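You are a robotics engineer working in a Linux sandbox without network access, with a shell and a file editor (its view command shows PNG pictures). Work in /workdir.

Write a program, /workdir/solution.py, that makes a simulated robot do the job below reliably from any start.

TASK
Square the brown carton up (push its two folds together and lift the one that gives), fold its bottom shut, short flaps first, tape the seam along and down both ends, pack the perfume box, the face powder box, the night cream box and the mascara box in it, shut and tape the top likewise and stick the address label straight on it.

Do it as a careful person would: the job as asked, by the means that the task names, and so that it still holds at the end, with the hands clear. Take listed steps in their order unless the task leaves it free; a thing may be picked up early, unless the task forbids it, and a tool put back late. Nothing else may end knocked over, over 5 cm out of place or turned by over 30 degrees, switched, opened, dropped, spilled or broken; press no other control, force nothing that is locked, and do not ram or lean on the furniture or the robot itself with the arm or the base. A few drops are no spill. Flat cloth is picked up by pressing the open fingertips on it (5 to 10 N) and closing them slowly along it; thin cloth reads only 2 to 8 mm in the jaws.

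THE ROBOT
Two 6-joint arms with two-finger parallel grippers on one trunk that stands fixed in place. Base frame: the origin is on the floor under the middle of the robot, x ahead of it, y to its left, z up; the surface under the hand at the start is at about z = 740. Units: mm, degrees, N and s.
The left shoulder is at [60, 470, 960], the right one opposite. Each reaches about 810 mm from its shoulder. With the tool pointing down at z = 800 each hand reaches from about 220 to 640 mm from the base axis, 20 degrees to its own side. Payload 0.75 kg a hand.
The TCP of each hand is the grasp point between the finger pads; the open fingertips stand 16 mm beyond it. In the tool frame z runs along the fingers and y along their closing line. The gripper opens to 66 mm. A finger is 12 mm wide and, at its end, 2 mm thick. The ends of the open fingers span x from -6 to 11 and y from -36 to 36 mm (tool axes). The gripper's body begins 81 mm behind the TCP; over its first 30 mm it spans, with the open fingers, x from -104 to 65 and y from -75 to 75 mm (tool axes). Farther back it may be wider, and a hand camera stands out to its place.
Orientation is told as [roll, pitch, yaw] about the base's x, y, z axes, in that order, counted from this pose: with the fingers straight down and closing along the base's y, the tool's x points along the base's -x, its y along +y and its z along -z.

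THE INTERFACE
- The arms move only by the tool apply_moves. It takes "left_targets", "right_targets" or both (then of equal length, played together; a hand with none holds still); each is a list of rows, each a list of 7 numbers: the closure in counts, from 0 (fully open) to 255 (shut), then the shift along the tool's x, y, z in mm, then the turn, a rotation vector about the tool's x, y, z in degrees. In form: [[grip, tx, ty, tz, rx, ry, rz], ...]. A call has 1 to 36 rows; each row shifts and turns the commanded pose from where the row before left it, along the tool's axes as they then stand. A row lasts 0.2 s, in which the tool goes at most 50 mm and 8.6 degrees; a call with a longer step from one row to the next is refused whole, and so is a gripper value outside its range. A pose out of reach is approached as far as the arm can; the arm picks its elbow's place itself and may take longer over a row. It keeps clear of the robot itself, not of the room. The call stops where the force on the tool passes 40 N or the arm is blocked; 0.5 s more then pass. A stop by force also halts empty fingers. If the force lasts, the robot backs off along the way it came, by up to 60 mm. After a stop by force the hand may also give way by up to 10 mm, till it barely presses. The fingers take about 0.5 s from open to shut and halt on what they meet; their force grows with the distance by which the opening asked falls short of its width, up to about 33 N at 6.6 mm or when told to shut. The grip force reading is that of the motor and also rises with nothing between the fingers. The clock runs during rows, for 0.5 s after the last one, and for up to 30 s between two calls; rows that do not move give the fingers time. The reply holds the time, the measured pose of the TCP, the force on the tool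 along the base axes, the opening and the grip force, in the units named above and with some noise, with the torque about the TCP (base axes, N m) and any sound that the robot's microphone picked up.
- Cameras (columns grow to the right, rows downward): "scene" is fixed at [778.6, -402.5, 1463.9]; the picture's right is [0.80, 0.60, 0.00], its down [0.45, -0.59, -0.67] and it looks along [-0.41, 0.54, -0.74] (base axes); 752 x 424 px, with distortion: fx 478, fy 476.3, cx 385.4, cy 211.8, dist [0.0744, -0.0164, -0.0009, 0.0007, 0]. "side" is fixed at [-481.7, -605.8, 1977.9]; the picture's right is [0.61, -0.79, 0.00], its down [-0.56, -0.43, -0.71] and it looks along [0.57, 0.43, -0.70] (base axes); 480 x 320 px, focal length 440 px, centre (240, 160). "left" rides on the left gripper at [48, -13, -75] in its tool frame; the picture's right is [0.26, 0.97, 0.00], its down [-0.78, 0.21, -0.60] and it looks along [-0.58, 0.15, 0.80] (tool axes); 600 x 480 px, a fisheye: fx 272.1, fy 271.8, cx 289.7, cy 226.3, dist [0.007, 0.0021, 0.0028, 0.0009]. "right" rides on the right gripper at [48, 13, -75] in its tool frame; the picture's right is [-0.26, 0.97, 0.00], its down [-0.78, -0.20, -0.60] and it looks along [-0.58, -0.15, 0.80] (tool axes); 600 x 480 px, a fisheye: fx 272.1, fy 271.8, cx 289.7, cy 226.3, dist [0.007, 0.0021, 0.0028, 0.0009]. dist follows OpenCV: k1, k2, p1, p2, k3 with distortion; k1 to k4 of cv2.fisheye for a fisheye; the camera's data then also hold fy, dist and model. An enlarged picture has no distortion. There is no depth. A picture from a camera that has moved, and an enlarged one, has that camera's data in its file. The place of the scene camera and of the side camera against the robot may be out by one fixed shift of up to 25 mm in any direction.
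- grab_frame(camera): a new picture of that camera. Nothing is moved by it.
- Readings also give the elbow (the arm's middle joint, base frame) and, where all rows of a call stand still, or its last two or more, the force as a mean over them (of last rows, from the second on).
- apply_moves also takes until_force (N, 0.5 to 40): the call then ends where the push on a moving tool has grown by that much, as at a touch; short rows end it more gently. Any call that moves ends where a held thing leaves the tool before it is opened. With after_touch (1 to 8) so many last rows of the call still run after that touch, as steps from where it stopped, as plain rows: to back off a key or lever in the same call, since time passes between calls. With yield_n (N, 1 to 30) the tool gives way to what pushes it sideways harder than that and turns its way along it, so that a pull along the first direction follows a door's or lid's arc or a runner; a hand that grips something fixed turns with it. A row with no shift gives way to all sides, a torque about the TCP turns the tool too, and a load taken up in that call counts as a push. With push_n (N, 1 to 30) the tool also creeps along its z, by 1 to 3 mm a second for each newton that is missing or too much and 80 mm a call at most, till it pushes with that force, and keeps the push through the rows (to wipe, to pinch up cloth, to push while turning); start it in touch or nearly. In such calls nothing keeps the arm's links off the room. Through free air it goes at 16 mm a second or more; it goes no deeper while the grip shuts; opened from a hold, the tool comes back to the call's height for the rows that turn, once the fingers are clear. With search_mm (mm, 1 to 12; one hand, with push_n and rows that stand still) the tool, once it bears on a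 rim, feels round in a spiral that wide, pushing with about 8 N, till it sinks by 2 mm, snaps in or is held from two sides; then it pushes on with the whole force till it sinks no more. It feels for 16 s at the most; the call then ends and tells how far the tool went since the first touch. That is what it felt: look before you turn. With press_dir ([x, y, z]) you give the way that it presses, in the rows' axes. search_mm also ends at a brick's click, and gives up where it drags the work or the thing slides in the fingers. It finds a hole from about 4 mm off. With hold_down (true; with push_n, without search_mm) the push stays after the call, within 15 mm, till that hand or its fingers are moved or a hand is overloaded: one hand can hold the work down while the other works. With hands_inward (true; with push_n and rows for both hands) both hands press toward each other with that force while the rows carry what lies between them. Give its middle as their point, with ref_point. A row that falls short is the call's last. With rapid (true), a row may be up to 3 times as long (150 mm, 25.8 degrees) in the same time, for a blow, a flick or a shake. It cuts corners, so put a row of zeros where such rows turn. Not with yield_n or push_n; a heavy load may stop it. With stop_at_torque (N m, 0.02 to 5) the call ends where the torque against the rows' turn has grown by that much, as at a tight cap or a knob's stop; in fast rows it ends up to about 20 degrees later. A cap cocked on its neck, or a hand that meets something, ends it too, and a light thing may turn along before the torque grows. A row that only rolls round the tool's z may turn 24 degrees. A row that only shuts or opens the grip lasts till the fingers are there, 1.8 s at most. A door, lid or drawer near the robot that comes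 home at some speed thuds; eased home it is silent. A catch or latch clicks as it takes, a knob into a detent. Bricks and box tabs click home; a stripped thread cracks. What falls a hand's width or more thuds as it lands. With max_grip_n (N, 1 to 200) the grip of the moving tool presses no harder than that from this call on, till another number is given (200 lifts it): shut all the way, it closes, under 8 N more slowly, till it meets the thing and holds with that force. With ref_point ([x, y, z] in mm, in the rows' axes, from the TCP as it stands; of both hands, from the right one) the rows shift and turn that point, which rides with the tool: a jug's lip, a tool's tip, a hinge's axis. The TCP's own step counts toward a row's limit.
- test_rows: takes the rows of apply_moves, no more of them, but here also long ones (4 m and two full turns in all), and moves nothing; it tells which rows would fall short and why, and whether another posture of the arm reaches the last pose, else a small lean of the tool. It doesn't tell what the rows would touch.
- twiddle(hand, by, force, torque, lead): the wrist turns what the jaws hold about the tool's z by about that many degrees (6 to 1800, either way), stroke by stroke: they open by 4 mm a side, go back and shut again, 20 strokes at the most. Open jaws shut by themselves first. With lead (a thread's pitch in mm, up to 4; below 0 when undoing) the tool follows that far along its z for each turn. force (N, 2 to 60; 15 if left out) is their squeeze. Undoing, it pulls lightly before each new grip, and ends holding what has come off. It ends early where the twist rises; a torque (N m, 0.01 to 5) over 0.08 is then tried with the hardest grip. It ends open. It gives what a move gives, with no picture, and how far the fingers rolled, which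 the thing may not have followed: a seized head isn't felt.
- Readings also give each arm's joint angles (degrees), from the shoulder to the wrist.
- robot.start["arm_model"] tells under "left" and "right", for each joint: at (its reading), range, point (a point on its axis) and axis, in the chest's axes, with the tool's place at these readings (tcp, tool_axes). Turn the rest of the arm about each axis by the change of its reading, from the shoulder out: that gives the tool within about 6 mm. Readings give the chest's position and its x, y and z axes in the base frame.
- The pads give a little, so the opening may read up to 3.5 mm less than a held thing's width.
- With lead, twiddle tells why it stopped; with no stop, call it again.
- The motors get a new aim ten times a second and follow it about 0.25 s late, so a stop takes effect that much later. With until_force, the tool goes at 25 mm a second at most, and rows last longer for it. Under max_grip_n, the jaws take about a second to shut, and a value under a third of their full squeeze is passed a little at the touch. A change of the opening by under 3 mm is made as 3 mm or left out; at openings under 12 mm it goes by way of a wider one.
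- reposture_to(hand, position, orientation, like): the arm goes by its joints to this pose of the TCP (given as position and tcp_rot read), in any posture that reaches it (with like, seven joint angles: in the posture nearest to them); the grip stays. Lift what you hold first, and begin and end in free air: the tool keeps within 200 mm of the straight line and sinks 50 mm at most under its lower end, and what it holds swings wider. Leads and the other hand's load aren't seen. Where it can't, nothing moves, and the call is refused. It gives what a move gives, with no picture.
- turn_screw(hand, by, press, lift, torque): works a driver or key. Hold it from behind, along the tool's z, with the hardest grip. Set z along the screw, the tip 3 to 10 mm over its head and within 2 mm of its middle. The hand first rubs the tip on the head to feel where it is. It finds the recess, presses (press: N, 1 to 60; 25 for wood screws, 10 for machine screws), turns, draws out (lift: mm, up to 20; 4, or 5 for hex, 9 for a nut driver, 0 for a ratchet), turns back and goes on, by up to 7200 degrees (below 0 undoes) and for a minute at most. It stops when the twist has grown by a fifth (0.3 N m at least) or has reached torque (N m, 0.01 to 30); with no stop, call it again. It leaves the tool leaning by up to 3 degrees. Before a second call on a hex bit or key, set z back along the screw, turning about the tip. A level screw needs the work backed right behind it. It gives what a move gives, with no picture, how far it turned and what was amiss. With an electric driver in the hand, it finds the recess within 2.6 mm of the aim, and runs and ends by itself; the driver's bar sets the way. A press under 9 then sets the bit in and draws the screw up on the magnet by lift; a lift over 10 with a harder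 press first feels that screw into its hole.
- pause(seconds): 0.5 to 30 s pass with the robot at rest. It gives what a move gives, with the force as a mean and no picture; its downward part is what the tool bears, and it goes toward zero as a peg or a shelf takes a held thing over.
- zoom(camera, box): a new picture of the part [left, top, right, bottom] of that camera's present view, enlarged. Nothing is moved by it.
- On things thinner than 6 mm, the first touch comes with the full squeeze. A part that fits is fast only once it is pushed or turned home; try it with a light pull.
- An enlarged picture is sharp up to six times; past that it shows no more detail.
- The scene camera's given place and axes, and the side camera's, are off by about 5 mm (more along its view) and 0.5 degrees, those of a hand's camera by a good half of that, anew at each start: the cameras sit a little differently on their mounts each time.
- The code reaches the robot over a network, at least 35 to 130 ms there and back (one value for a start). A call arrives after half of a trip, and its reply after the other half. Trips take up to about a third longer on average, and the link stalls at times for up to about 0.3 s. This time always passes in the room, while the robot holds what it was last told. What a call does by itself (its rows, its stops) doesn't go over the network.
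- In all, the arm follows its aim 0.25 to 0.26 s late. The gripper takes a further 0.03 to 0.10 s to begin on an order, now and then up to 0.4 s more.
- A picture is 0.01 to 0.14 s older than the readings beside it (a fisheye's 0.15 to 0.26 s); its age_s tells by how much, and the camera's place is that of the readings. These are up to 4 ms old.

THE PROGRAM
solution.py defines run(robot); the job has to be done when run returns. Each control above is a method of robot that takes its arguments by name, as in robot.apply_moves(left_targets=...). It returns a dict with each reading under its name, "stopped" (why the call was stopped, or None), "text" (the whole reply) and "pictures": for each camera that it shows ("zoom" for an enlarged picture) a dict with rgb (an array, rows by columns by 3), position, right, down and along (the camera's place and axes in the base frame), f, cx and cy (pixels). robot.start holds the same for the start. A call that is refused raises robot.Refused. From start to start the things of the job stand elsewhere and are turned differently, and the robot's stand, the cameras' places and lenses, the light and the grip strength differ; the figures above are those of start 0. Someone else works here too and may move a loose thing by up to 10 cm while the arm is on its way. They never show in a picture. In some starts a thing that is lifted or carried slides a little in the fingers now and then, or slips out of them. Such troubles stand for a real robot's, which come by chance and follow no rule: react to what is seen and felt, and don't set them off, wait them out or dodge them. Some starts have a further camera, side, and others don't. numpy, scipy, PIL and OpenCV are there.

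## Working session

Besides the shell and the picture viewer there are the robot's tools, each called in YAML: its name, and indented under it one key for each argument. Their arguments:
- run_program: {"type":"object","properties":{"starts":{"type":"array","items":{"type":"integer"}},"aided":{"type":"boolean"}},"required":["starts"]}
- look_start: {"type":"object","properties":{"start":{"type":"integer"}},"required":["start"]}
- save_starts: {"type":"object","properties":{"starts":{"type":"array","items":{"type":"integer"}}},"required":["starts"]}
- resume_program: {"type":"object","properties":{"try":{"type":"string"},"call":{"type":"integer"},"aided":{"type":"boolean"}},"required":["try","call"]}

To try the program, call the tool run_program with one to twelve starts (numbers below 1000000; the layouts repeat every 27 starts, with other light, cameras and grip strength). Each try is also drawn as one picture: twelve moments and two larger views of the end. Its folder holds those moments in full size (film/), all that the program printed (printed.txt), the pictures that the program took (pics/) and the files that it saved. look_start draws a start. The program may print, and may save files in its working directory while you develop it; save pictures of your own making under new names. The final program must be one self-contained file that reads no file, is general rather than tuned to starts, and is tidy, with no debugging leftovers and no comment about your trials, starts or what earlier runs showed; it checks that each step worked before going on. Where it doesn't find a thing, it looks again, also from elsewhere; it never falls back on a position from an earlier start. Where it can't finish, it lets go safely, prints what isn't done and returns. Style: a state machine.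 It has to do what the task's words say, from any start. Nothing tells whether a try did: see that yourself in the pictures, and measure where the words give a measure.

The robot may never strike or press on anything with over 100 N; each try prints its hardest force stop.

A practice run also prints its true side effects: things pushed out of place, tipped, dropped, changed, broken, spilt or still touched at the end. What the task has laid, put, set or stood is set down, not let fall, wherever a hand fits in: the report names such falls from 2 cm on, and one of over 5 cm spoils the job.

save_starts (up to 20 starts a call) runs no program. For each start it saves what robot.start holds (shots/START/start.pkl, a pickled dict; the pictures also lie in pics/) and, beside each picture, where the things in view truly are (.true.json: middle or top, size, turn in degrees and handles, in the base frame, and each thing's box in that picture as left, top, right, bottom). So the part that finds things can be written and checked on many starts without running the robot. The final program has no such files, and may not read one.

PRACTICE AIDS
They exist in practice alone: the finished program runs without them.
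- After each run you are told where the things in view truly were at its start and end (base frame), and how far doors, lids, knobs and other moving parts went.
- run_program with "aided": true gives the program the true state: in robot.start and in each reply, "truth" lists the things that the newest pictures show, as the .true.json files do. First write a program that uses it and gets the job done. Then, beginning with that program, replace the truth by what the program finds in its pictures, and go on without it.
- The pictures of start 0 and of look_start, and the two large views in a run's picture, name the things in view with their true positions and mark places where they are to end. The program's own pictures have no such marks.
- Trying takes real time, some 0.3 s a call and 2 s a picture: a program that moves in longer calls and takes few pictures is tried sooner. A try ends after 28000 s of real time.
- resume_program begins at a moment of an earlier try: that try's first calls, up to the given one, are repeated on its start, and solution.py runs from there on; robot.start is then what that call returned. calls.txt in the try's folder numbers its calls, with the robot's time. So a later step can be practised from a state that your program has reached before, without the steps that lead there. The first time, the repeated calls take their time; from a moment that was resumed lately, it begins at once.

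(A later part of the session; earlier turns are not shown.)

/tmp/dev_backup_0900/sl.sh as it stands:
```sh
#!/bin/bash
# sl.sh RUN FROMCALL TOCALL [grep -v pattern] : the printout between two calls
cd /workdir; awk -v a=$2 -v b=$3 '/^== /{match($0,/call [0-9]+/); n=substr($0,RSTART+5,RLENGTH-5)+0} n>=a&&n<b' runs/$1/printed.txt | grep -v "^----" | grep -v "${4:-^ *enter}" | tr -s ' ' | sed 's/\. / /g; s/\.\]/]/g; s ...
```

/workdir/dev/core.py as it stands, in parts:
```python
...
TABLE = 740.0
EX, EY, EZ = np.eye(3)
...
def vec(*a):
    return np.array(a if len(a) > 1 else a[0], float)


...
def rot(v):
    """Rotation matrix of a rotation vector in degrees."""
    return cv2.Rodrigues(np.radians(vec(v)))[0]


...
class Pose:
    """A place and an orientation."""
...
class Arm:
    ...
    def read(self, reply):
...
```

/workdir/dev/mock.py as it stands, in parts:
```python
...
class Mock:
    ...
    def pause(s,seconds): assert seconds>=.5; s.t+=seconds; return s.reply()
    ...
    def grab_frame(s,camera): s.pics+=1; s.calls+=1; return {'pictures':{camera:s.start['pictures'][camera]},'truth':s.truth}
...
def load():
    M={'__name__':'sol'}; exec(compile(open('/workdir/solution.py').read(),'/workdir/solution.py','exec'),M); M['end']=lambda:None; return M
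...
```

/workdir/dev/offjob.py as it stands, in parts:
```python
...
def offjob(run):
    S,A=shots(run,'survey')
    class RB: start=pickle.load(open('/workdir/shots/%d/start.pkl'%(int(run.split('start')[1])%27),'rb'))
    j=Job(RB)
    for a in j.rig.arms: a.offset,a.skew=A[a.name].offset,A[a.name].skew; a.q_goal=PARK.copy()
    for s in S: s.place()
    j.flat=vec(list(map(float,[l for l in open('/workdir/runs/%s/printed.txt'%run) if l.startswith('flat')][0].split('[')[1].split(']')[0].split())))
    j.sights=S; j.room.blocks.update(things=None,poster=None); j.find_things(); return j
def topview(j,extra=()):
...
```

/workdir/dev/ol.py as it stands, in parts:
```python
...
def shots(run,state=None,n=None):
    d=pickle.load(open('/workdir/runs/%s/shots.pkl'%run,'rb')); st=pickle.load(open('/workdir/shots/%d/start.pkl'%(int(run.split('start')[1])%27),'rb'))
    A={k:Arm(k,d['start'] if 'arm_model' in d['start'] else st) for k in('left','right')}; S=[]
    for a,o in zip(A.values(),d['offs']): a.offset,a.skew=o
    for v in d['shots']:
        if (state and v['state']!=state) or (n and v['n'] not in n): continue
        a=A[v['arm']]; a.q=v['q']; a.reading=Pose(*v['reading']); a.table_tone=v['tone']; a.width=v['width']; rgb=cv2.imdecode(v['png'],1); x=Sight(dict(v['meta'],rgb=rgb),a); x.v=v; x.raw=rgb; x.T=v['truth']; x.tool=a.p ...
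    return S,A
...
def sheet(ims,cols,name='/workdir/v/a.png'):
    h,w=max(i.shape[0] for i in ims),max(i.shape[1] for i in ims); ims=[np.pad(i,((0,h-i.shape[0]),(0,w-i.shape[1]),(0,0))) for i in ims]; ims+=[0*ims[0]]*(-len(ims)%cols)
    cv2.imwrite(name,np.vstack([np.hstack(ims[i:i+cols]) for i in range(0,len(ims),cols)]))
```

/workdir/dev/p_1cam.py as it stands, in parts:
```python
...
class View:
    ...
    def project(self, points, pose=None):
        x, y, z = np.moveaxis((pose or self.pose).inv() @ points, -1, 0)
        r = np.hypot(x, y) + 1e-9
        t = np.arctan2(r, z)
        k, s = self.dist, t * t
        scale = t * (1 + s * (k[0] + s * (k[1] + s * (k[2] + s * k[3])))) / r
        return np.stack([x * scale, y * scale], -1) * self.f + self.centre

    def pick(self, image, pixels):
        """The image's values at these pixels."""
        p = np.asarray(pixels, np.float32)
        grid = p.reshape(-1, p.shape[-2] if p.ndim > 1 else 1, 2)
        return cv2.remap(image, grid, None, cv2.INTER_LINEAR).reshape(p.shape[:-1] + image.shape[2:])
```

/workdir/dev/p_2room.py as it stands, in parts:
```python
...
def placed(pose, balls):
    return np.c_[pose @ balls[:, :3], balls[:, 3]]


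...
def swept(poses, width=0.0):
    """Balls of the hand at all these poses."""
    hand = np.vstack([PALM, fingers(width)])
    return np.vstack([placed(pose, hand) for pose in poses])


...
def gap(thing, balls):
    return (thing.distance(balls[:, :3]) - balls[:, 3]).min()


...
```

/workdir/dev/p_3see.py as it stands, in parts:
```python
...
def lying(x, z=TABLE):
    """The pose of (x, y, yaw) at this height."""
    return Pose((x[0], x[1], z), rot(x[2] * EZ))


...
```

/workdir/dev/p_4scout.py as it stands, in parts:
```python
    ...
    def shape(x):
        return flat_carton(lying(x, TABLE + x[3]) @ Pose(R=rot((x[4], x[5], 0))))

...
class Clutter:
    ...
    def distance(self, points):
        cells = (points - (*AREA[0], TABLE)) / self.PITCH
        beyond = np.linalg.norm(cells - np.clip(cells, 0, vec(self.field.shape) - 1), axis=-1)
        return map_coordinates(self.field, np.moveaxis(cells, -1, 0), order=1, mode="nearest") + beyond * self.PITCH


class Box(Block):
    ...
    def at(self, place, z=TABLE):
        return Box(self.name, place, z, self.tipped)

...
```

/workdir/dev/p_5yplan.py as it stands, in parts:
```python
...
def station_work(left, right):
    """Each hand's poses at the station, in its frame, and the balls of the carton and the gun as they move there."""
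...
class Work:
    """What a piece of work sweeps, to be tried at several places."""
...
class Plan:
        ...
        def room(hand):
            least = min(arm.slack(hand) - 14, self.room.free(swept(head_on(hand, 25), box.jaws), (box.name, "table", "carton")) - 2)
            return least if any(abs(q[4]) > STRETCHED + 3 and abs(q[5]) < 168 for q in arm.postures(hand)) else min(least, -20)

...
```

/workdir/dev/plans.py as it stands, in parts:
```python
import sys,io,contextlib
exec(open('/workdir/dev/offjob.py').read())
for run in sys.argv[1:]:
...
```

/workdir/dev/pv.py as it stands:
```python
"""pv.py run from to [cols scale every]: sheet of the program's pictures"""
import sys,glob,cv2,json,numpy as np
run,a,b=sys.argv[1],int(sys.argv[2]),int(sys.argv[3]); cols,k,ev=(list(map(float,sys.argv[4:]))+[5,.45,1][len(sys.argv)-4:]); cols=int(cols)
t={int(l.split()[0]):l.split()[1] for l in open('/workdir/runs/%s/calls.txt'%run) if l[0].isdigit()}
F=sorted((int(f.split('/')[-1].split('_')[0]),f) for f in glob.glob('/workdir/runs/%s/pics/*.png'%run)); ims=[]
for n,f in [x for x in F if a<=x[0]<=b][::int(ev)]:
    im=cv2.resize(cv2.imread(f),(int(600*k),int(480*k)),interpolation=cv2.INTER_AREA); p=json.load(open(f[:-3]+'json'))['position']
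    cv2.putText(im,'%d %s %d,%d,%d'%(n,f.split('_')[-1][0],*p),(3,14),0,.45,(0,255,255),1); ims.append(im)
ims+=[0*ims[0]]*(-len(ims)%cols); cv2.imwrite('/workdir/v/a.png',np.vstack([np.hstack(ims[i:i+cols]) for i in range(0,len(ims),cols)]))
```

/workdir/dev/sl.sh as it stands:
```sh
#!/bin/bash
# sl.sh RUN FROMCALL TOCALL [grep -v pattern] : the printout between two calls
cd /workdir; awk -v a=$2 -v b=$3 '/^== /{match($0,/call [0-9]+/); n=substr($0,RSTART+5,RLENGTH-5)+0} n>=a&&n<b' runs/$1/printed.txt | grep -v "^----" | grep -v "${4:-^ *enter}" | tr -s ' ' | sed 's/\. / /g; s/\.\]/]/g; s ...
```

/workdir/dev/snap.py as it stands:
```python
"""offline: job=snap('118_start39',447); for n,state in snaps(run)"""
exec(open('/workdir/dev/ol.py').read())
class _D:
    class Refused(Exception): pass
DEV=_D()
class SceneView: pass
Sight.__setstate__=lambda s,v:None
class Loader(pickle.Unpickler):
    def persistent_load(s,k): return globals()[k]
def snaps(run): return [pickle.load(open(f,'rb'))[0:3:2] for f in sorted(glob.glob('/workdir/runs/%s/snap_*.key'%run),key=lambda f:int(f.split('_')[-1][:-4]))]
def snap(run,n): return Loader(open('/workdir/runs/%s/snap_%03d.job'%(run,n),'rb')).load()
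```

View /workdir/v/a.png

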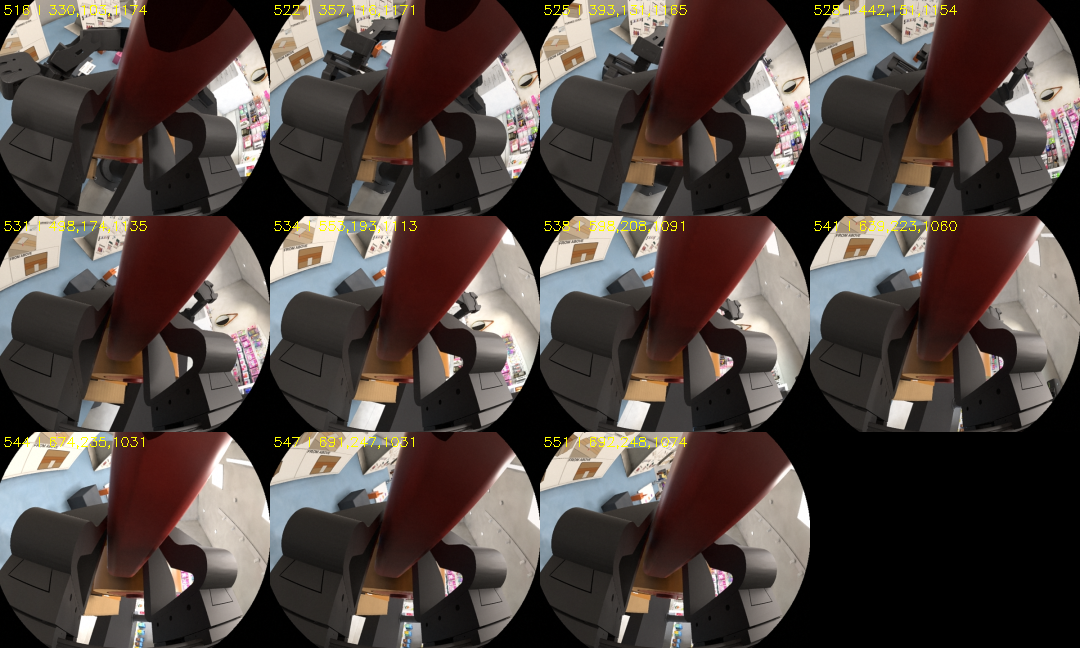

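```bash
cd /workdir; python3 - <<'E'
import glob,re
for d in sorted(glob.glob('runs/12[0145]_start*')+glob.glob('runs/11[18]_start*')):
    out=[];cur=[]
    for l in open(d+'/printed.txt'):
        if l.startswith('  G'):
            m=re.search(r'slip \((\S+) (\S+) (\S+) (\S+)\)',l); cur.append(int(m.group(3)))
        elif l.startswith('== put_gun') and cur: out.append(cur);cur=[]
    for c in out: print(d[5:],' '.join(map(str,c[::2])))
E
grep "^  G" runs/125_start129/printed.txt | head -34 | cut -c1-130
```

```text
118_start27 -1 -1 -2 -2 -2 -2 -2 -2 -2 -2 -2 0 1 2 3
118_start31 -1 -1 -1 -1 -1 0 -1 0 0 1 1 7 7 7 6
118_start31 -11 -12 -12 -13 -13 -12 -13 -13 -12 -12 -12 -9 -8 -7 -7
118_start39 -26 -28 -26 -28 -28
118_start56 8 4 6 5 5 4 4 6 9 10 10 10 10 10 10
118_start56 -9 -11 -12 -13 -13
118_start56 -13 -16 -16 -22 -21
118_start56 -2 -3 -4 -5 -5 -5 -5 -5 -5 -4 -5 2 4 4 4
118_start57 -1 -1 -2 -3 -2 -2 -2 -2 -3 -4 -2 6 6 6 6
118_start57 -1 -1 -4 -4 -4 -3 -3 -3 -2 -1 -2 -1 -2 -2 -2 -2
118_start57 -11 -12 -12 -12 -12
118_start57 -1 -1 -1 -2 -2 -2 -2 -2 -1 0 -1 -1 -1 -1 -3 -4 -4 -3 -4
118_start77 -4 -5 -5 -6 -5 -6 -6 -6 -5 -5 -5 -3 0 2 2
118_start77 -6 -9 -9 -10 -10 -10 -10 -10 -10 -10 -10 -10 -11 -11 -11
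118_start79 -1 -1 -1 -2 -2 -2 -2 -2 -2 -2 -2 -1 -1 -2 -3 -3 -4 -3 -3
118_start79 -22 -23 -23 -23 -23
120_start81 0 -1 -2 -3 -3 -3 -3 -3 -3 -3 -3 1 3 4 4
120_start81 1 0 0 -2 -2
120_start81 -13 -14 -13 -14 -14 -14 -14 -14 -14 -13 -13 -5 -4 -4 -6
120_start88 0 1 0 -1 -1 -1 -1 -1 -1 -1 -1 0 0 0 0 0
120_start88 1 0 0 -1 -1 -1 -1 -1 -1 -1 -1 -1 0 1 2 1
120_start91 0 -1 -1 -2 -2 -2 -2 -2 -2 -2 -2 -1 0 1 1 1
120_start91 0 -1 -1 -2 -2 -2 -2 -2 -2 -2 -1 -1 -1 0 -1
120_start92 -1 -1 -2 -3 -3 -3 -3 -3 -3 -3 -3 -1 1 4 4
120_start92 0 -1 -3 -4 -4 -4 -4 -4 -4 -3 -3 -2 -2 -2 -3
120_start93 -6 -7 -9 -10 -10 -11 -11 -11 -12 -11 -11 -11 -12 -13 -14 -14 -12
120_start93 -3 -3 -4 -6 -6 -6 -6 -6 -5 -5 -4 3 4 5 5 4
120_start93 -4 -5 -6 -7 -7 -7 -7 -7 -7 -7 -7 0 6 6 5
120_start93 0 -2 -3 -4 -4 -4 -4 -4 -4 -4 -4 -3 -2 -2 -2
120_start96 0 -1 -2 -3 -3 -2 -1 -1 -1 -1 -1 3 4 4 4
120_start96 -14 -18 -18 -20 -20 -16 -11 -7 -6 -6 -5 -3 -3 -3 -3
121_start84 -13 -16 -17 -18 -17 -15 -12 -12 -12 -12 -11 -10 -11 -11 -10
121_start84 -3 -4 -5 -7 -7 -6 -7 -7 -7 -7 -7 2 3 3 3
121_start86 0 -1 -2 -3 -2 -2 -2 -2 -2 -2 -2 0 1 2 1 1
121_start86 -10 -11 -11 -12 -12
121_start86 0 -1 -3 -4 -4 -4 -4 -4 -4 -3 -3 -2 -1 0 0
121_start89 -2 -2 -3 -6 -6 -6 -6 -5 -5 -4 -4 3 3 3 3
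121_start89 -1 -3 -3 -6 -5 -5 -5 -5 -6 -5 -5 2 1 1
121_start90 0 -1 -1 -3 -3 -3 -3 -3 -2 -2 -2 -1 2 3 3
121_start90 -5 -6 -6 -6 -6 -6 -6 -6 -6 -6 -5 -3 -1 -1 -1 -2
121_start95 -6 -6 -7 -8 -8 -8 -8 -8 -8 -8 -8 -7 -5 -3 -2 -2
121_start95 -4 -5 -7 -8 -8
121_start95 -5 -6 -8 -9 -9 -9 -9 -9 -8 -7 -7 -4 -2 -1 -2
124_start100 -3 -4 -4 -6 -6 -5 -5 -5 -5 -5 -5 -3 0 2 3 1
124_start100 0 -1 -1 -3 -4 -4 -4 -3 -3 -3 -3 -3 -3 -2 -2 -3
124_start101 -4 -5 -6 -6 -6 -6 -6 -6 -6 -6 -5 -2 0 -1 -1 -2
124_start101 -1 -3 -3 -4 -5 -4 -4 -4 -3 -3 -4 -2 1 5 5
124_start103 -1 -1 -2 -2 -3 -3 -3 -3 -3 -3 -3 -2 0 2 2 2
124_start103 -3 -4 -7 -11 -11 -10 -10 -10 -8 -6 -5 -6 -6 -5 -5 -7
124_start117 0 -1 -1 -2 -3 -3 -3 -3 -3 -3 -3 -2 -1 0 1 1
124_start117 -6 -8 -9 -10 -10 -10 -10 -10 -10 -9 -8 -7 -5 -4 -4 -4
124_start121 -19 -19 -20 -21 -21 -18 -12 -9 -8 -8 -7 -4 -4 -3 -4
124_start121 -1 -4 -6 -6 -7 -5 -2 0 2 2 2 5 6 6 5
124_start97 -1 -1 -2 -2 -3 -2 -2 -2 -3 -2 -2 -1 0 0 0 0
124_start97 0 0 -1 -2 -2 -2 -2 -2 -2 -2 -2 -1 -2 -1 -1 -1
124_start98 -2 -3 -4 -6 -6 -6 -5 -4 -2 -2 -2 1 1 2 2 2
124_start98 -15 -19 -19 -21 -21 -19 -14 -11 -8 -8 -7 -6 -4 -5 -5
125_start113 -18 -18 -18 -19 -22 -25
125_start113 2 2 2 0 -1 -1 1 5 6 5 6 9 9 9 9 8
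125_start113 -18 -18 -18 -18 -25 -26 -19 -14 -13 -13 -11 -9 -10 -9 -13
125_start129 0 -1 -1 -3 -3 -3 -3 -3 -3 -2 -3 -3 -2 -2 -2 -2
125_start129 -1 -2 -3 -4 -4 -4 -4 -4 -4 -4 -4 -3 -3 -3 -3 -3
125_start133 0 -1 -1 -2 -2 -2 -2 -2 -2 -2 -3 -1 0 0 0 0
125_start133 0 0 -1 -1 -1 -1 -1 -1 -1 -1 -1 0 1 3 3 2
125_start134 0 -1 -2 -3 -3 -3 -3 -2 0 2 2 3 5 5 5 5
125_start134 0 -1 -2 -4 -4 -4 -4 -4 -4 -4 -4 -4 2 3 2
  G (-116 5 80 4 0) seen (-114 0 5 80) true (-119 2 4 80) F 3.4 0.1 w 19.6 slip (0 2 0 0) 94
  G (-116 5 80 7 0) seen (-114 0 5 80) true (-119 1 3 79) F 5.5 -0.1 w 20.0 slip (0 2 0 2) 94 rip
  G (-116 5 80 7 0) seen (-114 -1 5 80) true (-119 2 3 79) F 5.8 0.0 w 20.4 slip (0 3 -1 3) 94
  G (-116 11 80 7 2) seen (-114 -2 13 80) true (-120 0 11 79) F 5.8 1.2 w 20.4 slip (0 3 -1 4) 92 rip
  G (-116 24 80 7 2) seen (-114 -2 27 80) true (-118 -1 25 80) F 5.6 0.7 w 20.7 slip (0 3 -1 5) 93
  G (-116 39 80 7 3) seen (-113 -2 43 80) true (-118 -1 41 80) F 5.3 1.3 w 21.1 slip (0 3 -2 6) 88 rip
  G (-116 52 80 2 3) seen (-105 -5 60 83) true (-110 -4 56 83) F 1.2 -0.2 w 20.0 slip (0 4 -3 2) 94 rip
  G (-114 70 80 0 3) seen (-109 0 75 81) true (-112 1 72 82) F -0.5 0.9 w 19.6 slip (0 4 -3 1) 92
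  G (-98 68 80 1 1) seen (-90 1 70 81) true (-96 -1 66 81) F -0.3 0.1 w 19.6 slip (0 4 -3 1) 94
  G (-94 62 80 2 -4) seen (-85 1 64 81) true (-90 0 60 81) F 0.2 -4.7 w 19.6 slip (-1 4 -3 1) 94
  G (-82 62 80 2 -6) seen (-73 -1 64 82) true (-78 -2 61 82) F 0.6 -6.7 w 19.6 slip (-1 4 -3 1) 94 rip
  G (-60 62 78 2 -6) seen (-52 -1 65 80) true (-56 -3 61 80) F 0.6 -6.8 w 19.6 slip (-1 4 -3 1) 94 rip
  G (-35 62 74 2 -6) seen (-32 1 64 75) true (-39 -4 60 75) F 0.6 -6.7 w 19.6 slip (-1 4 -3 1) 94 rip
  G (-10 62 67 2 -6) seen (-9 0 64 68) true (-16 -5 61 68) F 0.6 -6.5 w 19.6 slip (-1 4 -3 1) 91 rip, rip
  G (15 62 58 2 -6) seen (16 0 64 59) true (10 -4 61 59) F 0.4 -6.3 w 19.6 slip (-1 4 -3 1) 92 rip
  G (40 62 49 2 -6) seen (40 -1 63 50) true (33 -7 60 50) F -0.3 -6.1 w 19.6 slip (-1 4 -3 1) 94 rip, rip
  G (60 62 41 2 -6) seen (60 1 63 42) true (53 -5 61 42) F -0.5 -6.0 w 19.6 slip (-1 4 -3 1) 94 rip
  G (78 62 32 2 -6) seen (77 0 63 33) true (70 -6 60 33) F -0.4 -5.8 w 19.6 slip (-1 4 -3 1) 94 rip
  G (95 62 24 2 -6) seen (94 1 63 25) true (87 -7 61 25) F -0.5 -5.8 w 19.6 slip (-1 3 -2 2) 92 rip
  G (99 62 22 2 0) seen (111 0 59 25) true (106 -8 56 26) F -1.5 0.3 w 19.6 slip (-1 4 -3 1) 92
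  G (120 62 20 1 0) seen (127 -1 63 22) true (121 -9 61 22) F -1.2 -0.1 w 19.6 slip (-1 4 -3 1) 90
  G (120 41 20 0 -2) seen (126 -1 37 22) true (120 -8 34 23) F -2.1 -0.9 w 19.6 slip (-1 4 -3 1) 88
  G (116 39 20 -7 -2) seen (118 -2 33 22) true (113 -10 31 23) F -7.0 -1.3 w 19.6 slip (0 4 -3 0) 90 rip
  G (116 32 20 -7 -2) seen (118 1 28 21) true (112 -5 26 22) F -7.5 -1.2 w 19.6 slip (0 3 -2 0) 88 rip
  G (116 25 20 -7 -2) seen (118 1 21 21) true (112 -6 19 22) F -7.4 -1.2 w 19.6 slip (0 4 -2 0) 84
  G (116 18 20 -7 -2) seen (118 1 15 21) true (111 -6 15 21) F -7.4 -1.6 w 19.6 slip (0 3 -2 0) 88
  G (116 11 20 -7 -2) seen (118 1 8 21) true (112 -4 6 21) F -7.5 -1.3 w 19.6 slip (0 3 -2 0) 92 rip
  G (116 5 20 -2 0) seen (118 -1 6 21) true (112 -6 5 21) F -2.5 -0.3 w 19.6 slip (0 3 -2 0) 92
  G (118 8 45 -2 0) seen (117 -2 4 44) true (111 -8 3 44) F -1.5 0.9 w 19.6 slip (0 3 -2 0) 94
  G (124 11 62 -2 0) seen (124 2 8 61) true (119 -5 6 61) F -1.5 1.1 w 19.6 slip (0 4 -2 -1) 92
  G (156 19 62 0 0) seen (160 -1 23 63) true (154 -6 21 63) F -0.9 -1.2 w 19.6 slip (0 3 -2 -1) 94
  G (-116 5 80 4 0) seen (-115 1 3 80) true (-119 3 3 80) F 3.5 0.7 w 20.0 slip (-1 1 -1 0) 94
  G (-116 5 80 7 0) seen (-115 0 3 79) true (-120 2 3 79) F 5.6 0.7 w 20.4 slip (-1 1 -2 2) 94 rip
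  G (-116 5 80 7 0) seen (-114 0 3 79) true (-121 1 3 79) F 6.0 0.9 w 20.4 slip (-1 2 -2 3) 94
```

```bash
cd /workdir; ls -la runs/12[01]_start{95,92,86,91}/shots.pkl 2>/dev/null; cat > /tmp/a.py <<'E'
exec(open('/workdir/dev/snap.py').read()); exec(open('/workdir/dev/offjob.py').read().split('\n',2)[2])
ims=[]
for run in ('121_start95','120_start92','121_start86','120_start91'):
    n=[n for n,s in snaps(run) if s=='clear'][0]; j=snap(run,n)
    im=topview(j)[30:,130:560].copy(); cv2.putText(im,run,(3,14),0,.5,(0,0,0)); ims.append(cv2.resize(im,None,fx=1.3,fy=1.3))
    poses,things=station_work(j.left,j.right); C=j.room.blocks['clutter']
    for place in ((395,105,24),j.plan.station):
        f=lying(place); out=[]
        for a in poses:
            for i,p in enumerate(poses[a]):
                g=gap(C,swept([f@p],30))
                if g<12: out.append('%s%d:%d'%(a.name[0],i,g))
        b=placed(f,things); d=C.distance(b[:,:3]); print(run,place,out,'things',round(d.min()),b[d.argmin()].round(), 'feeder',round(gap(j.room.blocks['feeder'],Work(poses,things).at(place))))
sheet(ims,2)
E
python3 /tmp/a.py
```

```text
-rw-r--r-- 1 agent agent 77936851 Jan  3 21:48 runs/121_start86/shots.pkl
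-rw-r--r-- 1 agent agent 67089377 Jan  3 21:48 runs/121_start95/shots.pkl
121_start95 (395, 105, 24) ['l34:6', 'l35:-10', 'l37:-10'] things -48 [760. 236. 913.   0.] feeder 63
121_start95 [375. 135.  28.] [] things -21 [730. 291. 913.   0.] feeder 73
120_start92 (395, 105, 24) ['l12:5', 'l14:5', 'l34:0', 'l35:-16', 'l37:-16'] things -55 [760. 236. 913.   0.] feeder 56
120_start92 [385. 150.  30.] ['l35:6', 'l37:6'] things -11 [717. 308. 905.   0.] feeder 63
121_start86 (395, 105, 24) ['l35:-3', 'l37:-3'] things -42 [742. 228. 905.   0.] feeder 51
121_start86 [385. 135.  28.] [] things -8 [722. 281. 905.   0.] feeder 67
120_start91 (395, 105, 24) [] things -20 [760. 236. 913.   0.] feeder 49
120_start91 [375. 135.  24.] [] things -1 [740. 266. 913.   0.] feeder 66
```

View /workdir/v/a.png

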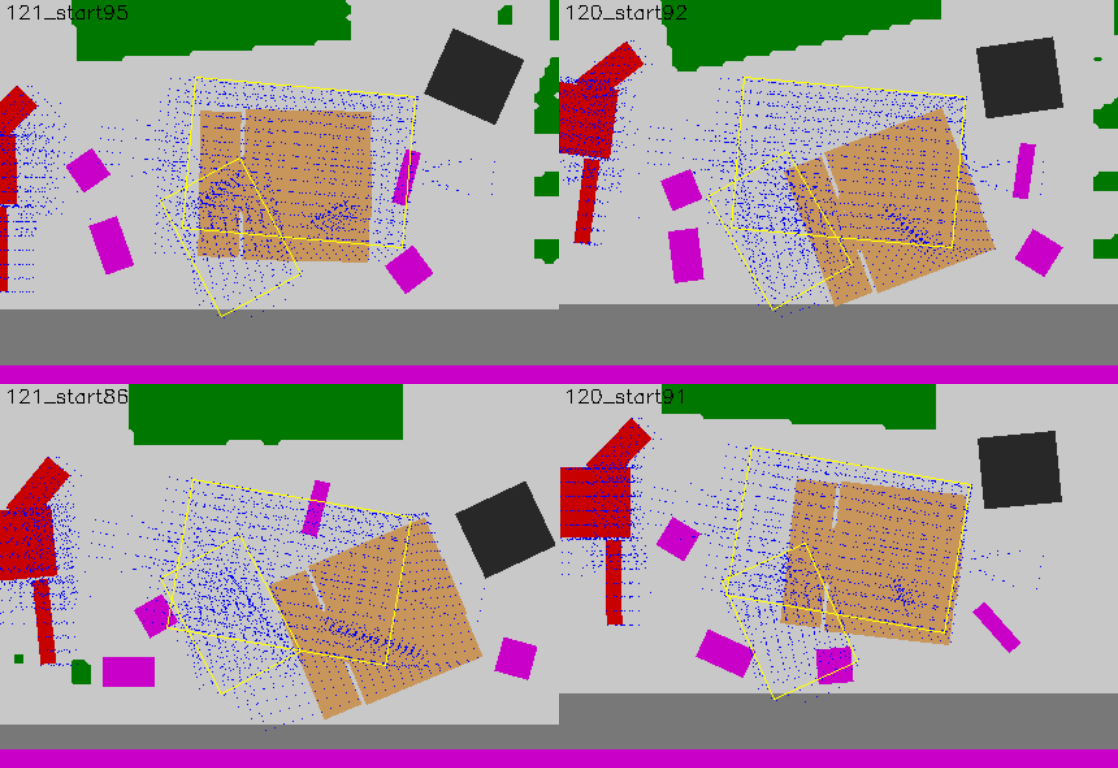

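```bash
cd /workdir; cat > /tmp/a.py <<'E'
exec(open('/workdir/dev/snap.py').read())
for run in ('121_start95','120_start92','121_start86','120_start91','125_start129'):
    n=[n for n,s in snaps(run) if s=='clear'][0]; j=snap(run,n); C=j.room.blocks['clutter']; lay=int(run.split('start')[1])%27
    T={}
    for f in glob.glob('/workdir/shots/%d/pics/*.true.json'%lay):
        d=json.load(open(f)); d=d if isinstance(d,list) else d.get('things',d)
        T.update({t['name']:t for t in d})
    if lay==14: print([k for k in T if not k.startswith('brown')])
    for k in T:
        if 'post' in k or 'sheet' in k or 'instr' in k or 'card' in k: print(k,{a:b for a,b in T[k].items() if a not in('name','box')})
    for y in (160,280):
        xs=np.arange(560,840.); print(run,y,[(z,int(xs[np.argmax(C.distance(np.c_[xs,0*xs+y,0*xs+TABLE+z])<0)])) for z in (10,40,70,100,130,170,250)])
E
python3 /tmp/a.py; python3 -c "
import cv2,numpy as np
a=cv2.imread('/workdir/shots/14/pics/000_scene.png'); import glob
print(sorted(glob.glob('/workdir/runs/121_start95/film/*')))
"
```

```text
['perfume box', 'face powder box', 'night cream box', 'mascara box', 'address label', 'purple sponge pack']
121_start95 160 [(10, 661), (40, 661), (70, 661), (100, 677), (130, 693), (170, 710), (250, 750)]
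121_start95 280 [(10, 653), (40, 653), (70, 653), (100, 669), (130, 685), (170, 702), (250, 742)]
120_start92 160 [(10, 661), (40, 661), (70, 661), (100, 677), (130, 693), (170, 710), (250, 750)]
120_start92 280 [(10, 629), (40, 629), (70, 629), (100, 645), (130, 661), (170, 678), (250, 718)]
121_start86 160 [(10, 645), (40, 645), (70, 645), (100, 661), (130, 677), (170, 694), (250, 734)]
121_start86 280 [(10, 645), (40, 645), (70, 659), (100, 673), (130, 686), (170, 709), (250, 750)]
120_start91 160 [(10, 685), (40, 685), (70, 685), (100, 701), (130, 717), (170, 734), (250, 774)]
120_start91 280 [(10, 693), (40, 693), (70, 693), (100, 709), (130, 725), (170, 742), (250, 782)]
125_start129 160 [(10, 741), (40, 741), (70, 741), (100, 757), (130, 773), (170, 790), (250, 830)]
125_start129 280 [(10, 741), (40, 741), (70, 741), (100, 757), (130, 773), (170, 790), (250, 830)]
['/workdir/runs/121_start95/film/00_0s.png', '/workdir/runs/121_start95/film/01_85s.png', '/workdir/runs/121_start95/film/02_145s.png', '/workdir/runs/121_start95/film/03_314s.png', '/workdir/runs/121_start95/film/04_583s.png', '/workdir/runs/121_start95/film/05_709s.png', '/workdir/runs/121_start95/film/06_914s.png', '/workdir/runs/121_start95/film/07_1090s.png', '/workdir/runs/121_start95/film/08_1417s.png', '/workdir/runs/121_start95/film/09_1740s.png', '/workdir/runs/121_start95/film/10_1931s.png', '/workdir/runs/121_start95/film/11_2091s.png']
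```

```bash
cd /workdir; cat > /tmp/a.py <<'E'
exec(open('/workdir/dev/ol.py').read())
from scipy.optimize import minimize
ims=[]
for run in ('121_start95','121_start86'):
    S,A=shots(run,'survey')
    def pts(p,u=np.arange(120,320,2.),v=np.arange(20,200,2.)):
        U,V=np.meshgrid(u,v); F=lying((p[0],220,p[2]))@Pose(R=rot(p[1]*EY)); return F@np.stack([0*U,U-220,V],-1)
    P=pts((660,30,0)); use=[]
    for s in S:
        px=s.project(P); ok=(s.pick(np.float32(s.hidden==0),px)>0.9).mean()
        if ok>0.97: use.append(s); s.g=cv2.GaussianBlur(np.float32(s.raw.mean(2)),(0,0),1)
    def cost(p):
        P=pts(p); I=np.array([s.pick(s.g,s.project(P)).ravel() for s in use]); return -np.corrcoef(I).mean()
    best=min(product(range(620,720,10),range(10,50,5),(-8,0,8)),key=cost); r=minimize(cost,best,method='Nelder-Mead',options=dict(initial_simplex=vec(best)+np.r_[[[0,0,0]],np.eye(3)*3])); print(run,len(use),r.x,r.fun)
    P=pts(r.x,np.arange(460,-40,-2.),np.arange(330,-30,-2.)); ims+=[s.pick(s.raw,s.project(P))[...,::-1].copy() for s in use[:4]]
sheet(ims,4)
E
python3 /tmp/a.py
```

```text
121_start95 3 [603.9  53.8   4.2] -0.886073894353764
121_start86 3 [621.9  36.    3.5] -0.670175292072553
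```

View /workdir/v/a.png

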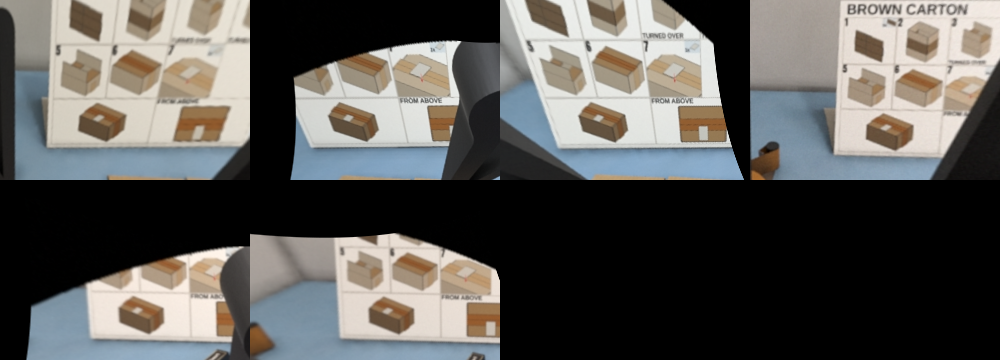

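```bash
cd /workdir; cat > /tmp/a.py <<'E'
exec(open('/workdir/dev/ol.py').read())
from scipy.optimize import minimize
for run in ('121_start95','121_start86'):
    d=pickle.load(open('/workdir/runs/%s/shots.pkl'%run,'rb')); ns=[v['n'] for v in d['shots'] if v['state'] in('survey','drag','stand_up','crease_flaps','check_tape','set_upright')]; del d
    S,A=shots(run,None,ns)
    def pts(p,u=np.arange(140,300,2.),v=np.arange(20,220,2.)):
        U,V=np.meshgrid(u,v); F=lying((p[0],220,p[2]))@Pose(R=rot(p[1]*EY)); return F@np.stack([0*U,U-220,V],-1)
    P=pts((660,30,0)); use=[]
    for s in S:
        px=s.project(P); ok=(s.pick(np.float32(s.hidden==0),px)>0.9).mean()
        if ok>0.97: use.append(s); g=np.float32(s.raw.mean(2)); s.g=cv2.GaussianBlur(g,(0,0),1.2)-cv2.GaussianBlur(g,(0,0),8)
    def cost(p):
        P=pts(p); I=np.array([s.pick(s.g,s.project(P)).ravel() for s in use]); return -np.corrcoef(I).mean()
    best=min(product(range(635,685,5),range(15,45,3),(-6,-3,0,3,6)),key=cost); r=minimize(cost,best,method='Nelder-Mead',options=dict(initial_simplex=vec(best)+np.r_[[[0,0,0]],np.eye(3)*2])); print(run,len(use),r.x,r.fun); del S,use
E
python3 /tmp/a.py
```

```text
121_start95 13 [651.9  28.7   4.9] -0.7824994523944062
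121_start86 12 [639.   28.6   2.3] -0.7297065747912108
```

```bash
cd /workdir; awk '{printf "%s:%s:%s ", $1,$2,substr($4,1,1)}' runs/126_start157/calls.txt | cut -d' ' -f205-275; echo; tail -2 runs/126_start157/calls.txt; ls runs/126_start157/film; n=$(grep -m1 "^== square" runs/124_start103/printed.txt | sed 's/.*call \([0-9]*\).*/\1/'); awk '{printf "%s:%s:%s ", $1,$2,substr($4,1,1)}' runs/124_start103/calls.txt | cut -d' ' -f$n-$((n+32)); W=170 dev/sl.sh 124_start103 $n $((n+2)) xxx
```

```text
205:390.8:a 206:391.9:p 207:392.0:g 208:395.2:a 209:399.7:a 210:400.8:p 211:400.9:g 212:405.2:a 213:409.7:a 214:414.7:a 215:415.9:a 216:417.8:a 217:419.2:a 218:422.8:a 219:427.8:a 220:431.1:a 221:432.1:p 222:432.2:g 223:435.6:a 224:439.9:a 225:441.0:p 226:441.1:g 227:445.4:a 228:449.8:a 229:454.7:a 230:455.9:a 231:457.9:a 232:459.3:a 233:463.0:a 234:467.7:a 235:471.0:a 236:472.1:p 237:472.2:g 238:475.8:a 239:480.1:a 240:481.2:p 241:481.3:g 242:485.6:a 243:490.1:a 244:494.9:a 245:496.1:a 246:497.7:a 247:499.1:a 248:502.8:a 249:507.5:a 250:510.8:a 251:511.9:p 252:512.0:g 253:515.6:a 254:520.1:a 255:521.2:p 256:521.3:g 257:525.6:a 258:531.1:a 259:535.2:a 260:536.6:a 261:537.4:a 262:538.5:a 263:539.3:a 264:541.1:a 265:543.3:a 266:544.1:a 267:544.9:a 268:547.1:a 269:550.3:a 270:552.4:a 271:558.2:a 272:564.2:a 273:566.4:a 274:568.4:a 275:571.3:a

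321 676.0 s grab_frame
322 680.3 s apply_moves
00_0s.png
01_28s.png
02_62s.png
03_88s.png
04_117s.png
05_166s.png
06_221s.png
07_275s.png
08_339s.png
09_423s.png
10_558s.png
11_680s.png
222:413.2:p 223:417.7:a 224:421.6:a 225:423.0:a 226:423.7:a 227:424.5:a 228:425.3:a 229:427.1:a 230:429.0:a 231:429.8:a 232:432.1:a 233:435.3:a 234:437.3:a 235:443.1:a 236:449.1:a 237:451.2:a 238:453.2:a 239:453.2:g 240:456.8:a 241:460.4:a 242:461.4:p 243:465.9:a 244:470.4:a 245:473.0:a 246:474.0:p 247:474.1:g 248:477.9:a 249:479.0:p 250:479.0:g 251:482.5:a 252:487.0:a 253:488.1:p 254:488.1:g
== square (call 222, 413 s)
 enter left 0 [18 31 97 29 50 -95] [10 43 99 62 53 -130] 24
 enter right 0 [32 35 95 48 39 1] [44 49 58 43 44 25] 15
 met 5 {'rests': array([3., 8]), 'folds': array([164.4, -177.6])} [161.7 -177.5] [2.9 8.6]
 16 -2.7066926669573377 [2.9 43.5]
 closer 13.233723776098941 [3.6 82.4]
 top [157.8 -3.4] [6.6 137.2]
 T R off [464 157 809] hd 86.0 up 0.00 bb=0 bt=1 bw=70 lb=0 lt=0 lw=110 rb=0 rt=0 rw=110
 over [-1.3 105.9 104.5]
```

```bash
cd /workdir; cp solution.py /tmp/clean.py; cat > solution.py <<'E'
def run(robot):
    print(robot.start['text'][:1500])
    robot.grab_frame(camera='scene'); robot.grab_frame(camera='left'); robot.grab_frame(camera='right')
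    print(robot.pause(seconds=1)['text'][:700])
E
```

```text
(no output)
```

resume_program:
  try: "126_start157"
  call: 275
  aided: true

```text
start 157: the program ran to its end; ended at 573 s after 4 calls; force stops 1, the hardest at 42 N; side effects: pc carton right is still touched; pc carton back is still touched; picture: runs/127_start157/film.png
truly, at the start (base frame, mm): perfume box middle [343.0, 409.0, 757.0], turned -82.0 degrees; brown carton inside top [465.0, 205.0, 813.0], turned -90.0 degrees; face powder box middle [443.0, -122.0, 752.0], turned -146.0 degrees; night cream box middle [466.0, 399.0, 758.0], turned -39.0 degrees; mascara box middle [336.0, -88.0, 751.0], turned 108.0 degrees; address label middle [542.0, -140.0, 815.0], turned -110.0 degrees; brown carton back bottom flap middle [422.0, 66.0, 751.0], turned to 0.0 degrees (shut 90.0, open 0.0); brown carton back wall middle [504.0, 65.0, 751.0], turned to 178.0 degrees (shut 90.0, open 0.0); brown carton left bottom flap middle [427.0, 236.0, 748.0], turned to 0.0 degrees (shut 90.0, open 0.0); purple sponge pack middle [355.0, -310.0, 785.0], turned -90.0 degrees; brown carton left wall middle [505.0, 235.0, 748.0], turned to 2.0 degrees (shut 90.0, open 0.0); brown carton front bottom flap middle [423.0, 205.0, 742.0], turned to 0.0 degrees (shut 90.0, open 0.0); label feeder middle [601.0, -161.0, 777.0], turned -110.0 degrees; brown carton back top flap middle [585.0, 64.0, 751.0], turned to 0.0 degrees (shut 90.0, open 0.0); pink sponge pack middle [455.0, -310.0, 785.0], turned -90.0 degrees; brown carton left top flap middle [582.0, 235.0, 748.0], turned to 0.0 degrees (shut 90.0, open 0.0)
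truly, at the end (base frame, mm): brown carton middle [457.0, 133.0, 742.0], turned -98.0 degrees; perfume box middle [343.0, 409.0, 757.0], turned -82.0 degrees; brown carton inside top [418.0, 139.0, 814.0], turned -98.0 degrees; face powder box middle [589.0, 383.0, 752.0], turned -9.0 degrees; night cream box middle [315.0, 603.0, 758.0], turned -14.0 degrees; mascara box middle [409.0, 349.0, 751.0], turned -70.0 degrees; address label middle [542.0, -140.0, 815.0], turned -110.0 degrees; brown carton back wall middle [458.0, 139.0, 885.0], turned to 87.6 degrees (shut 90.0, open 0.0); brown carton back top flap middle [539.0, 128.0, 885.0], turned to 0.0 degrees (shut 90.0, open 0.0); brown carton right wall middle [443.0, 36.0, 814.0], turned to 92.4 degrees (shut 90.0, open 0.0); brown carton back bottom flap middle [378.0, 151.0, 885.0], turned to 0.5 degrees (shut 90.0, open 0.0); brown carton right top flap middle [520.0, 25.0, 813.0], turned to 0.0 degrees (shut 90.0, open 0.0); brown carton right bottom flap middle [367.0, 46.0, 814.0], turned to -0.0 degrees (shut 90.0, open 0.0); brown carton left wall middle [472.0, 237.0, 814.0], turned to 92.4 degrees (shut 90.0, open 0.0); brown carton left top flap middle [549.0, 226.0, 813.0], turned to 0.0 degrees (shut 90.0, open 0.0); brown carton left bottom flap middle [395.0, 248.0, 814.0], turned to 0.3 degrees (shut 90.0, open 0.0)
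truly, parts that move: brown carton back bottom flap turns from 90 (shut) to 0 (open) degrees: 0 at the start, 0 to 0.5 on the way, 0.5 at the end; brown carton back wall turns from 90 (shut) to 0 (open) degrees: 178 at the start, 71.3 to 178 on the way, 87.6 at the end; brown carton left bottom flap turns from 90 (shut) to 0 (open) degrees: 0 at the start, 0 to 0.4 on the way, 0.3 at the end; brown carton left wall turns from 90 (shut) to 0 (open) degrees: 2 at the start, 2 to 108.7 on the way, 92.4 at the end; brown carton front bottom flap turns from 90 (shut) to 0 (open) degrees: 0 at the start, 0 to 0.1 on the way, 0.1 at the end; brown carton back top flap turns from 90 (shut) to 0 (open) degrees: 0 at the start, 0 to 0 on the way, 0 at the end; brown carton left top flap turns from 90 (shut) to 0 (open) degrees: 0 at the start, 0 to 0 on the way, 0 at the end; brown carton front top flap turns from 90 (shut) to 0 (open) degrees: 0 at the start, 0 to 0.4 on the way, 0.4 at the end
time_s: 571.3
left_position: [465.2, 136.7, 903.0]
left_tcp_rot: [3.1, -35.4, -108.3]
left_contact_force: [-3.5, 1.3, -0.8]
left_moment: [-0.03, -0.07, 0.1]
left_width: 0.0
left_grasp_force: 0.1
left_joint angles: [27.1, 31.7, 0.0, 81.5, 39.1, 63.1, -97.3]
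left_elbow: [245.9, 375.0, 1183.9]
right_position: [446.8, 23.9, 894.5]
right_tcp_rot: [44.5, 0.5, -9.6]
right_contact_force: [-0.6, 0.0, 1.1]
right_moment: [-0.05, -0.12, -0.04]
right_width: 12.2
right_grasp_force: 0.4
right_joint angles: [44.3, 38.7, 0.0, 74.8, 44.4, 36.8, 24.7]
right_elbow: [227.9, -306.1, 1157.1]
left joints allow a turn about the tool's z of: [70.0, -270.0]
chest position: [0.0, -0.1, 959.9]
chest axes: [[1.0, 0.0, 0.0], [0.0, 1.0, 0.0], [0.0, 0.0, 1.0]]
stops so far: 1, the hardest at 42 N
stopped in row 11 (left hand): the force on the tool passed its limit at 42 N (the readings are from after the stop); the commanded pose is now the measured one
time_s: 573.2
left_position: [465.2, 136.7, 903.0]
left_tcp_rot: [3.1, -35.4, -108.3]
left_contact_force: [-3.4, 1.8, -0.5]
left_mean force: [-3.79, 1.94, -0.28]
left_moment: [-0.06, -0.05, 0.02]
left_width: 0.0
left_grasp_force: 0.0
left_joint angles: [27.1, 31.7, 0.0, 81.5, 39.1, 63.1, -97.3]
left_elbow: [245.9, 375.0, 1183.9]
right_position: [446.8, 23.8, 894.5]
right_tcp_rot: [44.5, 0.5, -9.6]
right_contact_force: [0.2, 0.2, 0.7]
right_mean force: [0.07, 0.13, 1.09]
right_moment: [-0.04, -0.09, -0.09]
right_width: 12.2
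right_grasp_force: 0.4
right_joint angles: [44.3, 38.7, 0.0, 74.8, 44.4, 36.8, 24.7]
right_elbow: [228.0, -306.9, 1157.0]
chest position: [0.0, -0.1, 959.9]
chest axes: [[
```

```bash
cd /workdir; ls runs/127_start157/pics | grep png; python3 - <<'E'
import cv2,glob,numpy as np
F=sorted(glob.glob('/workdir/runs/127_start157/pics/*.png'))
sc=[f for f in F if 'scene' in f][-1]; a=cv2.imread(sc)[40:340,200:600]; a=cv2.resize(a,(640,480),interpolation=cv2.INTER_CUBIC)
b=cv2.imread('/workdir/runs/126_start157/film/10_558s.png'); print(b.shape); h,w=b.shape[:2]; b=cv2.resize(b[h//10:h*8//10,w*3//10:w*8//10],(640,480))
l=cv2.imread([f for f in F if 'left' in f][-1]); r=cv2.imread([f for f in F if 'right' in f][-1])
cv2.imwrite('/workdir/v/a.png',cv2.resize(np.vstack([np.hstack([a,l]),np.hstack([b,r])]),None,fx=.85,fy=.85,interpolation=cv2.INTER_AREA))
E
```

```text
320_scene.png
321_left.png
322_right.png
(400, 640, 3)
```

View /workdir/v/a.png

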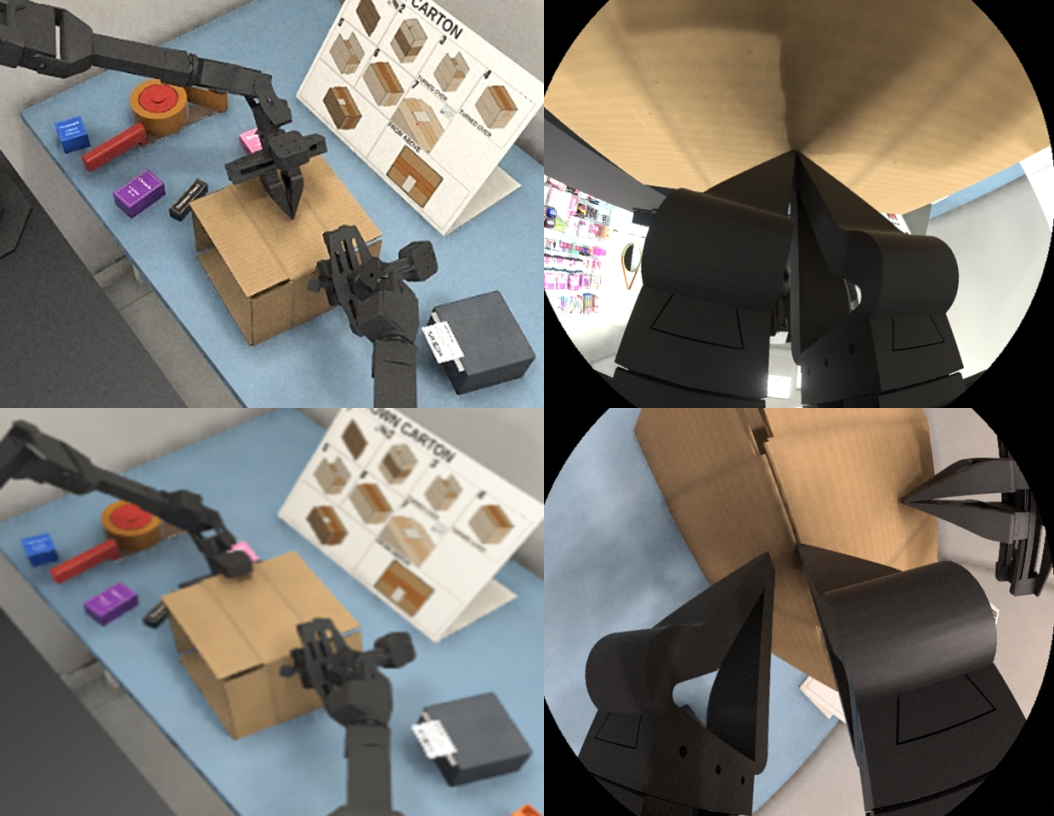

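```bash
cd /workdir; cp /tmp/clean.py solution.py; python3 - <<'E'
import glob,json
run='126_start159'
F=sorted((int(f.split('/')[-1].split('_')[0]),f) for f in glob.glob('runs/%s/pics/*.json'%run))
print(' '.join('%d%s:%d,%d,%d'%(n,f.split('_')[-1][0],*json.load(open(f))['position']) for n,f in F[-26:]))
import subprocess; subprocess.run(['python3','dev/pv.py',run,str(F[-19][0]),str(F[-10][0]),'5','.36','1'])
import cv2,numpy as np
a=cv2.imread('v/a.png'); b=cv2.imread(sorted(glob.glob('runs/%s/film/*'%run))[-1]); c=cv2.imread(sorted(glob.glob('runs/%s/film/*'%run))[0])
b=np.hstack([cv2.resize(x[20:220,140:440],(540,360),interpolation=cv2.INTER_CUBIC) for x in (c,b)]); cv2.imwrite('v/a.png',np.vstack([a,b]))
E
```

```text
1083l:628,259,965 1086l:645,269,963 1089l:665,275,953 1092l:665,275,929 1095l:660,267,926 1098l:660,270,919 1101l:660,272,913 1104l:660,273,905 1107l:660,272,897 1110l:660,273,890 1113l:660,271,891 1116l:602,248,973 1119l:555,228,1012 1122l:584,244,1024 1126l:593,242,1104 1141l:328,265,1096 1144l:190,221,1054 1148r:322,-45,1100 1151r:184,-4,1056 1155l:564,251,932 1159r:482,-309,1036 1162r:513,-394,1013 1181l:452,174,1043 1184l:372,116,1068 1215l:447,161,1029 1218l:347,135,1039
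```

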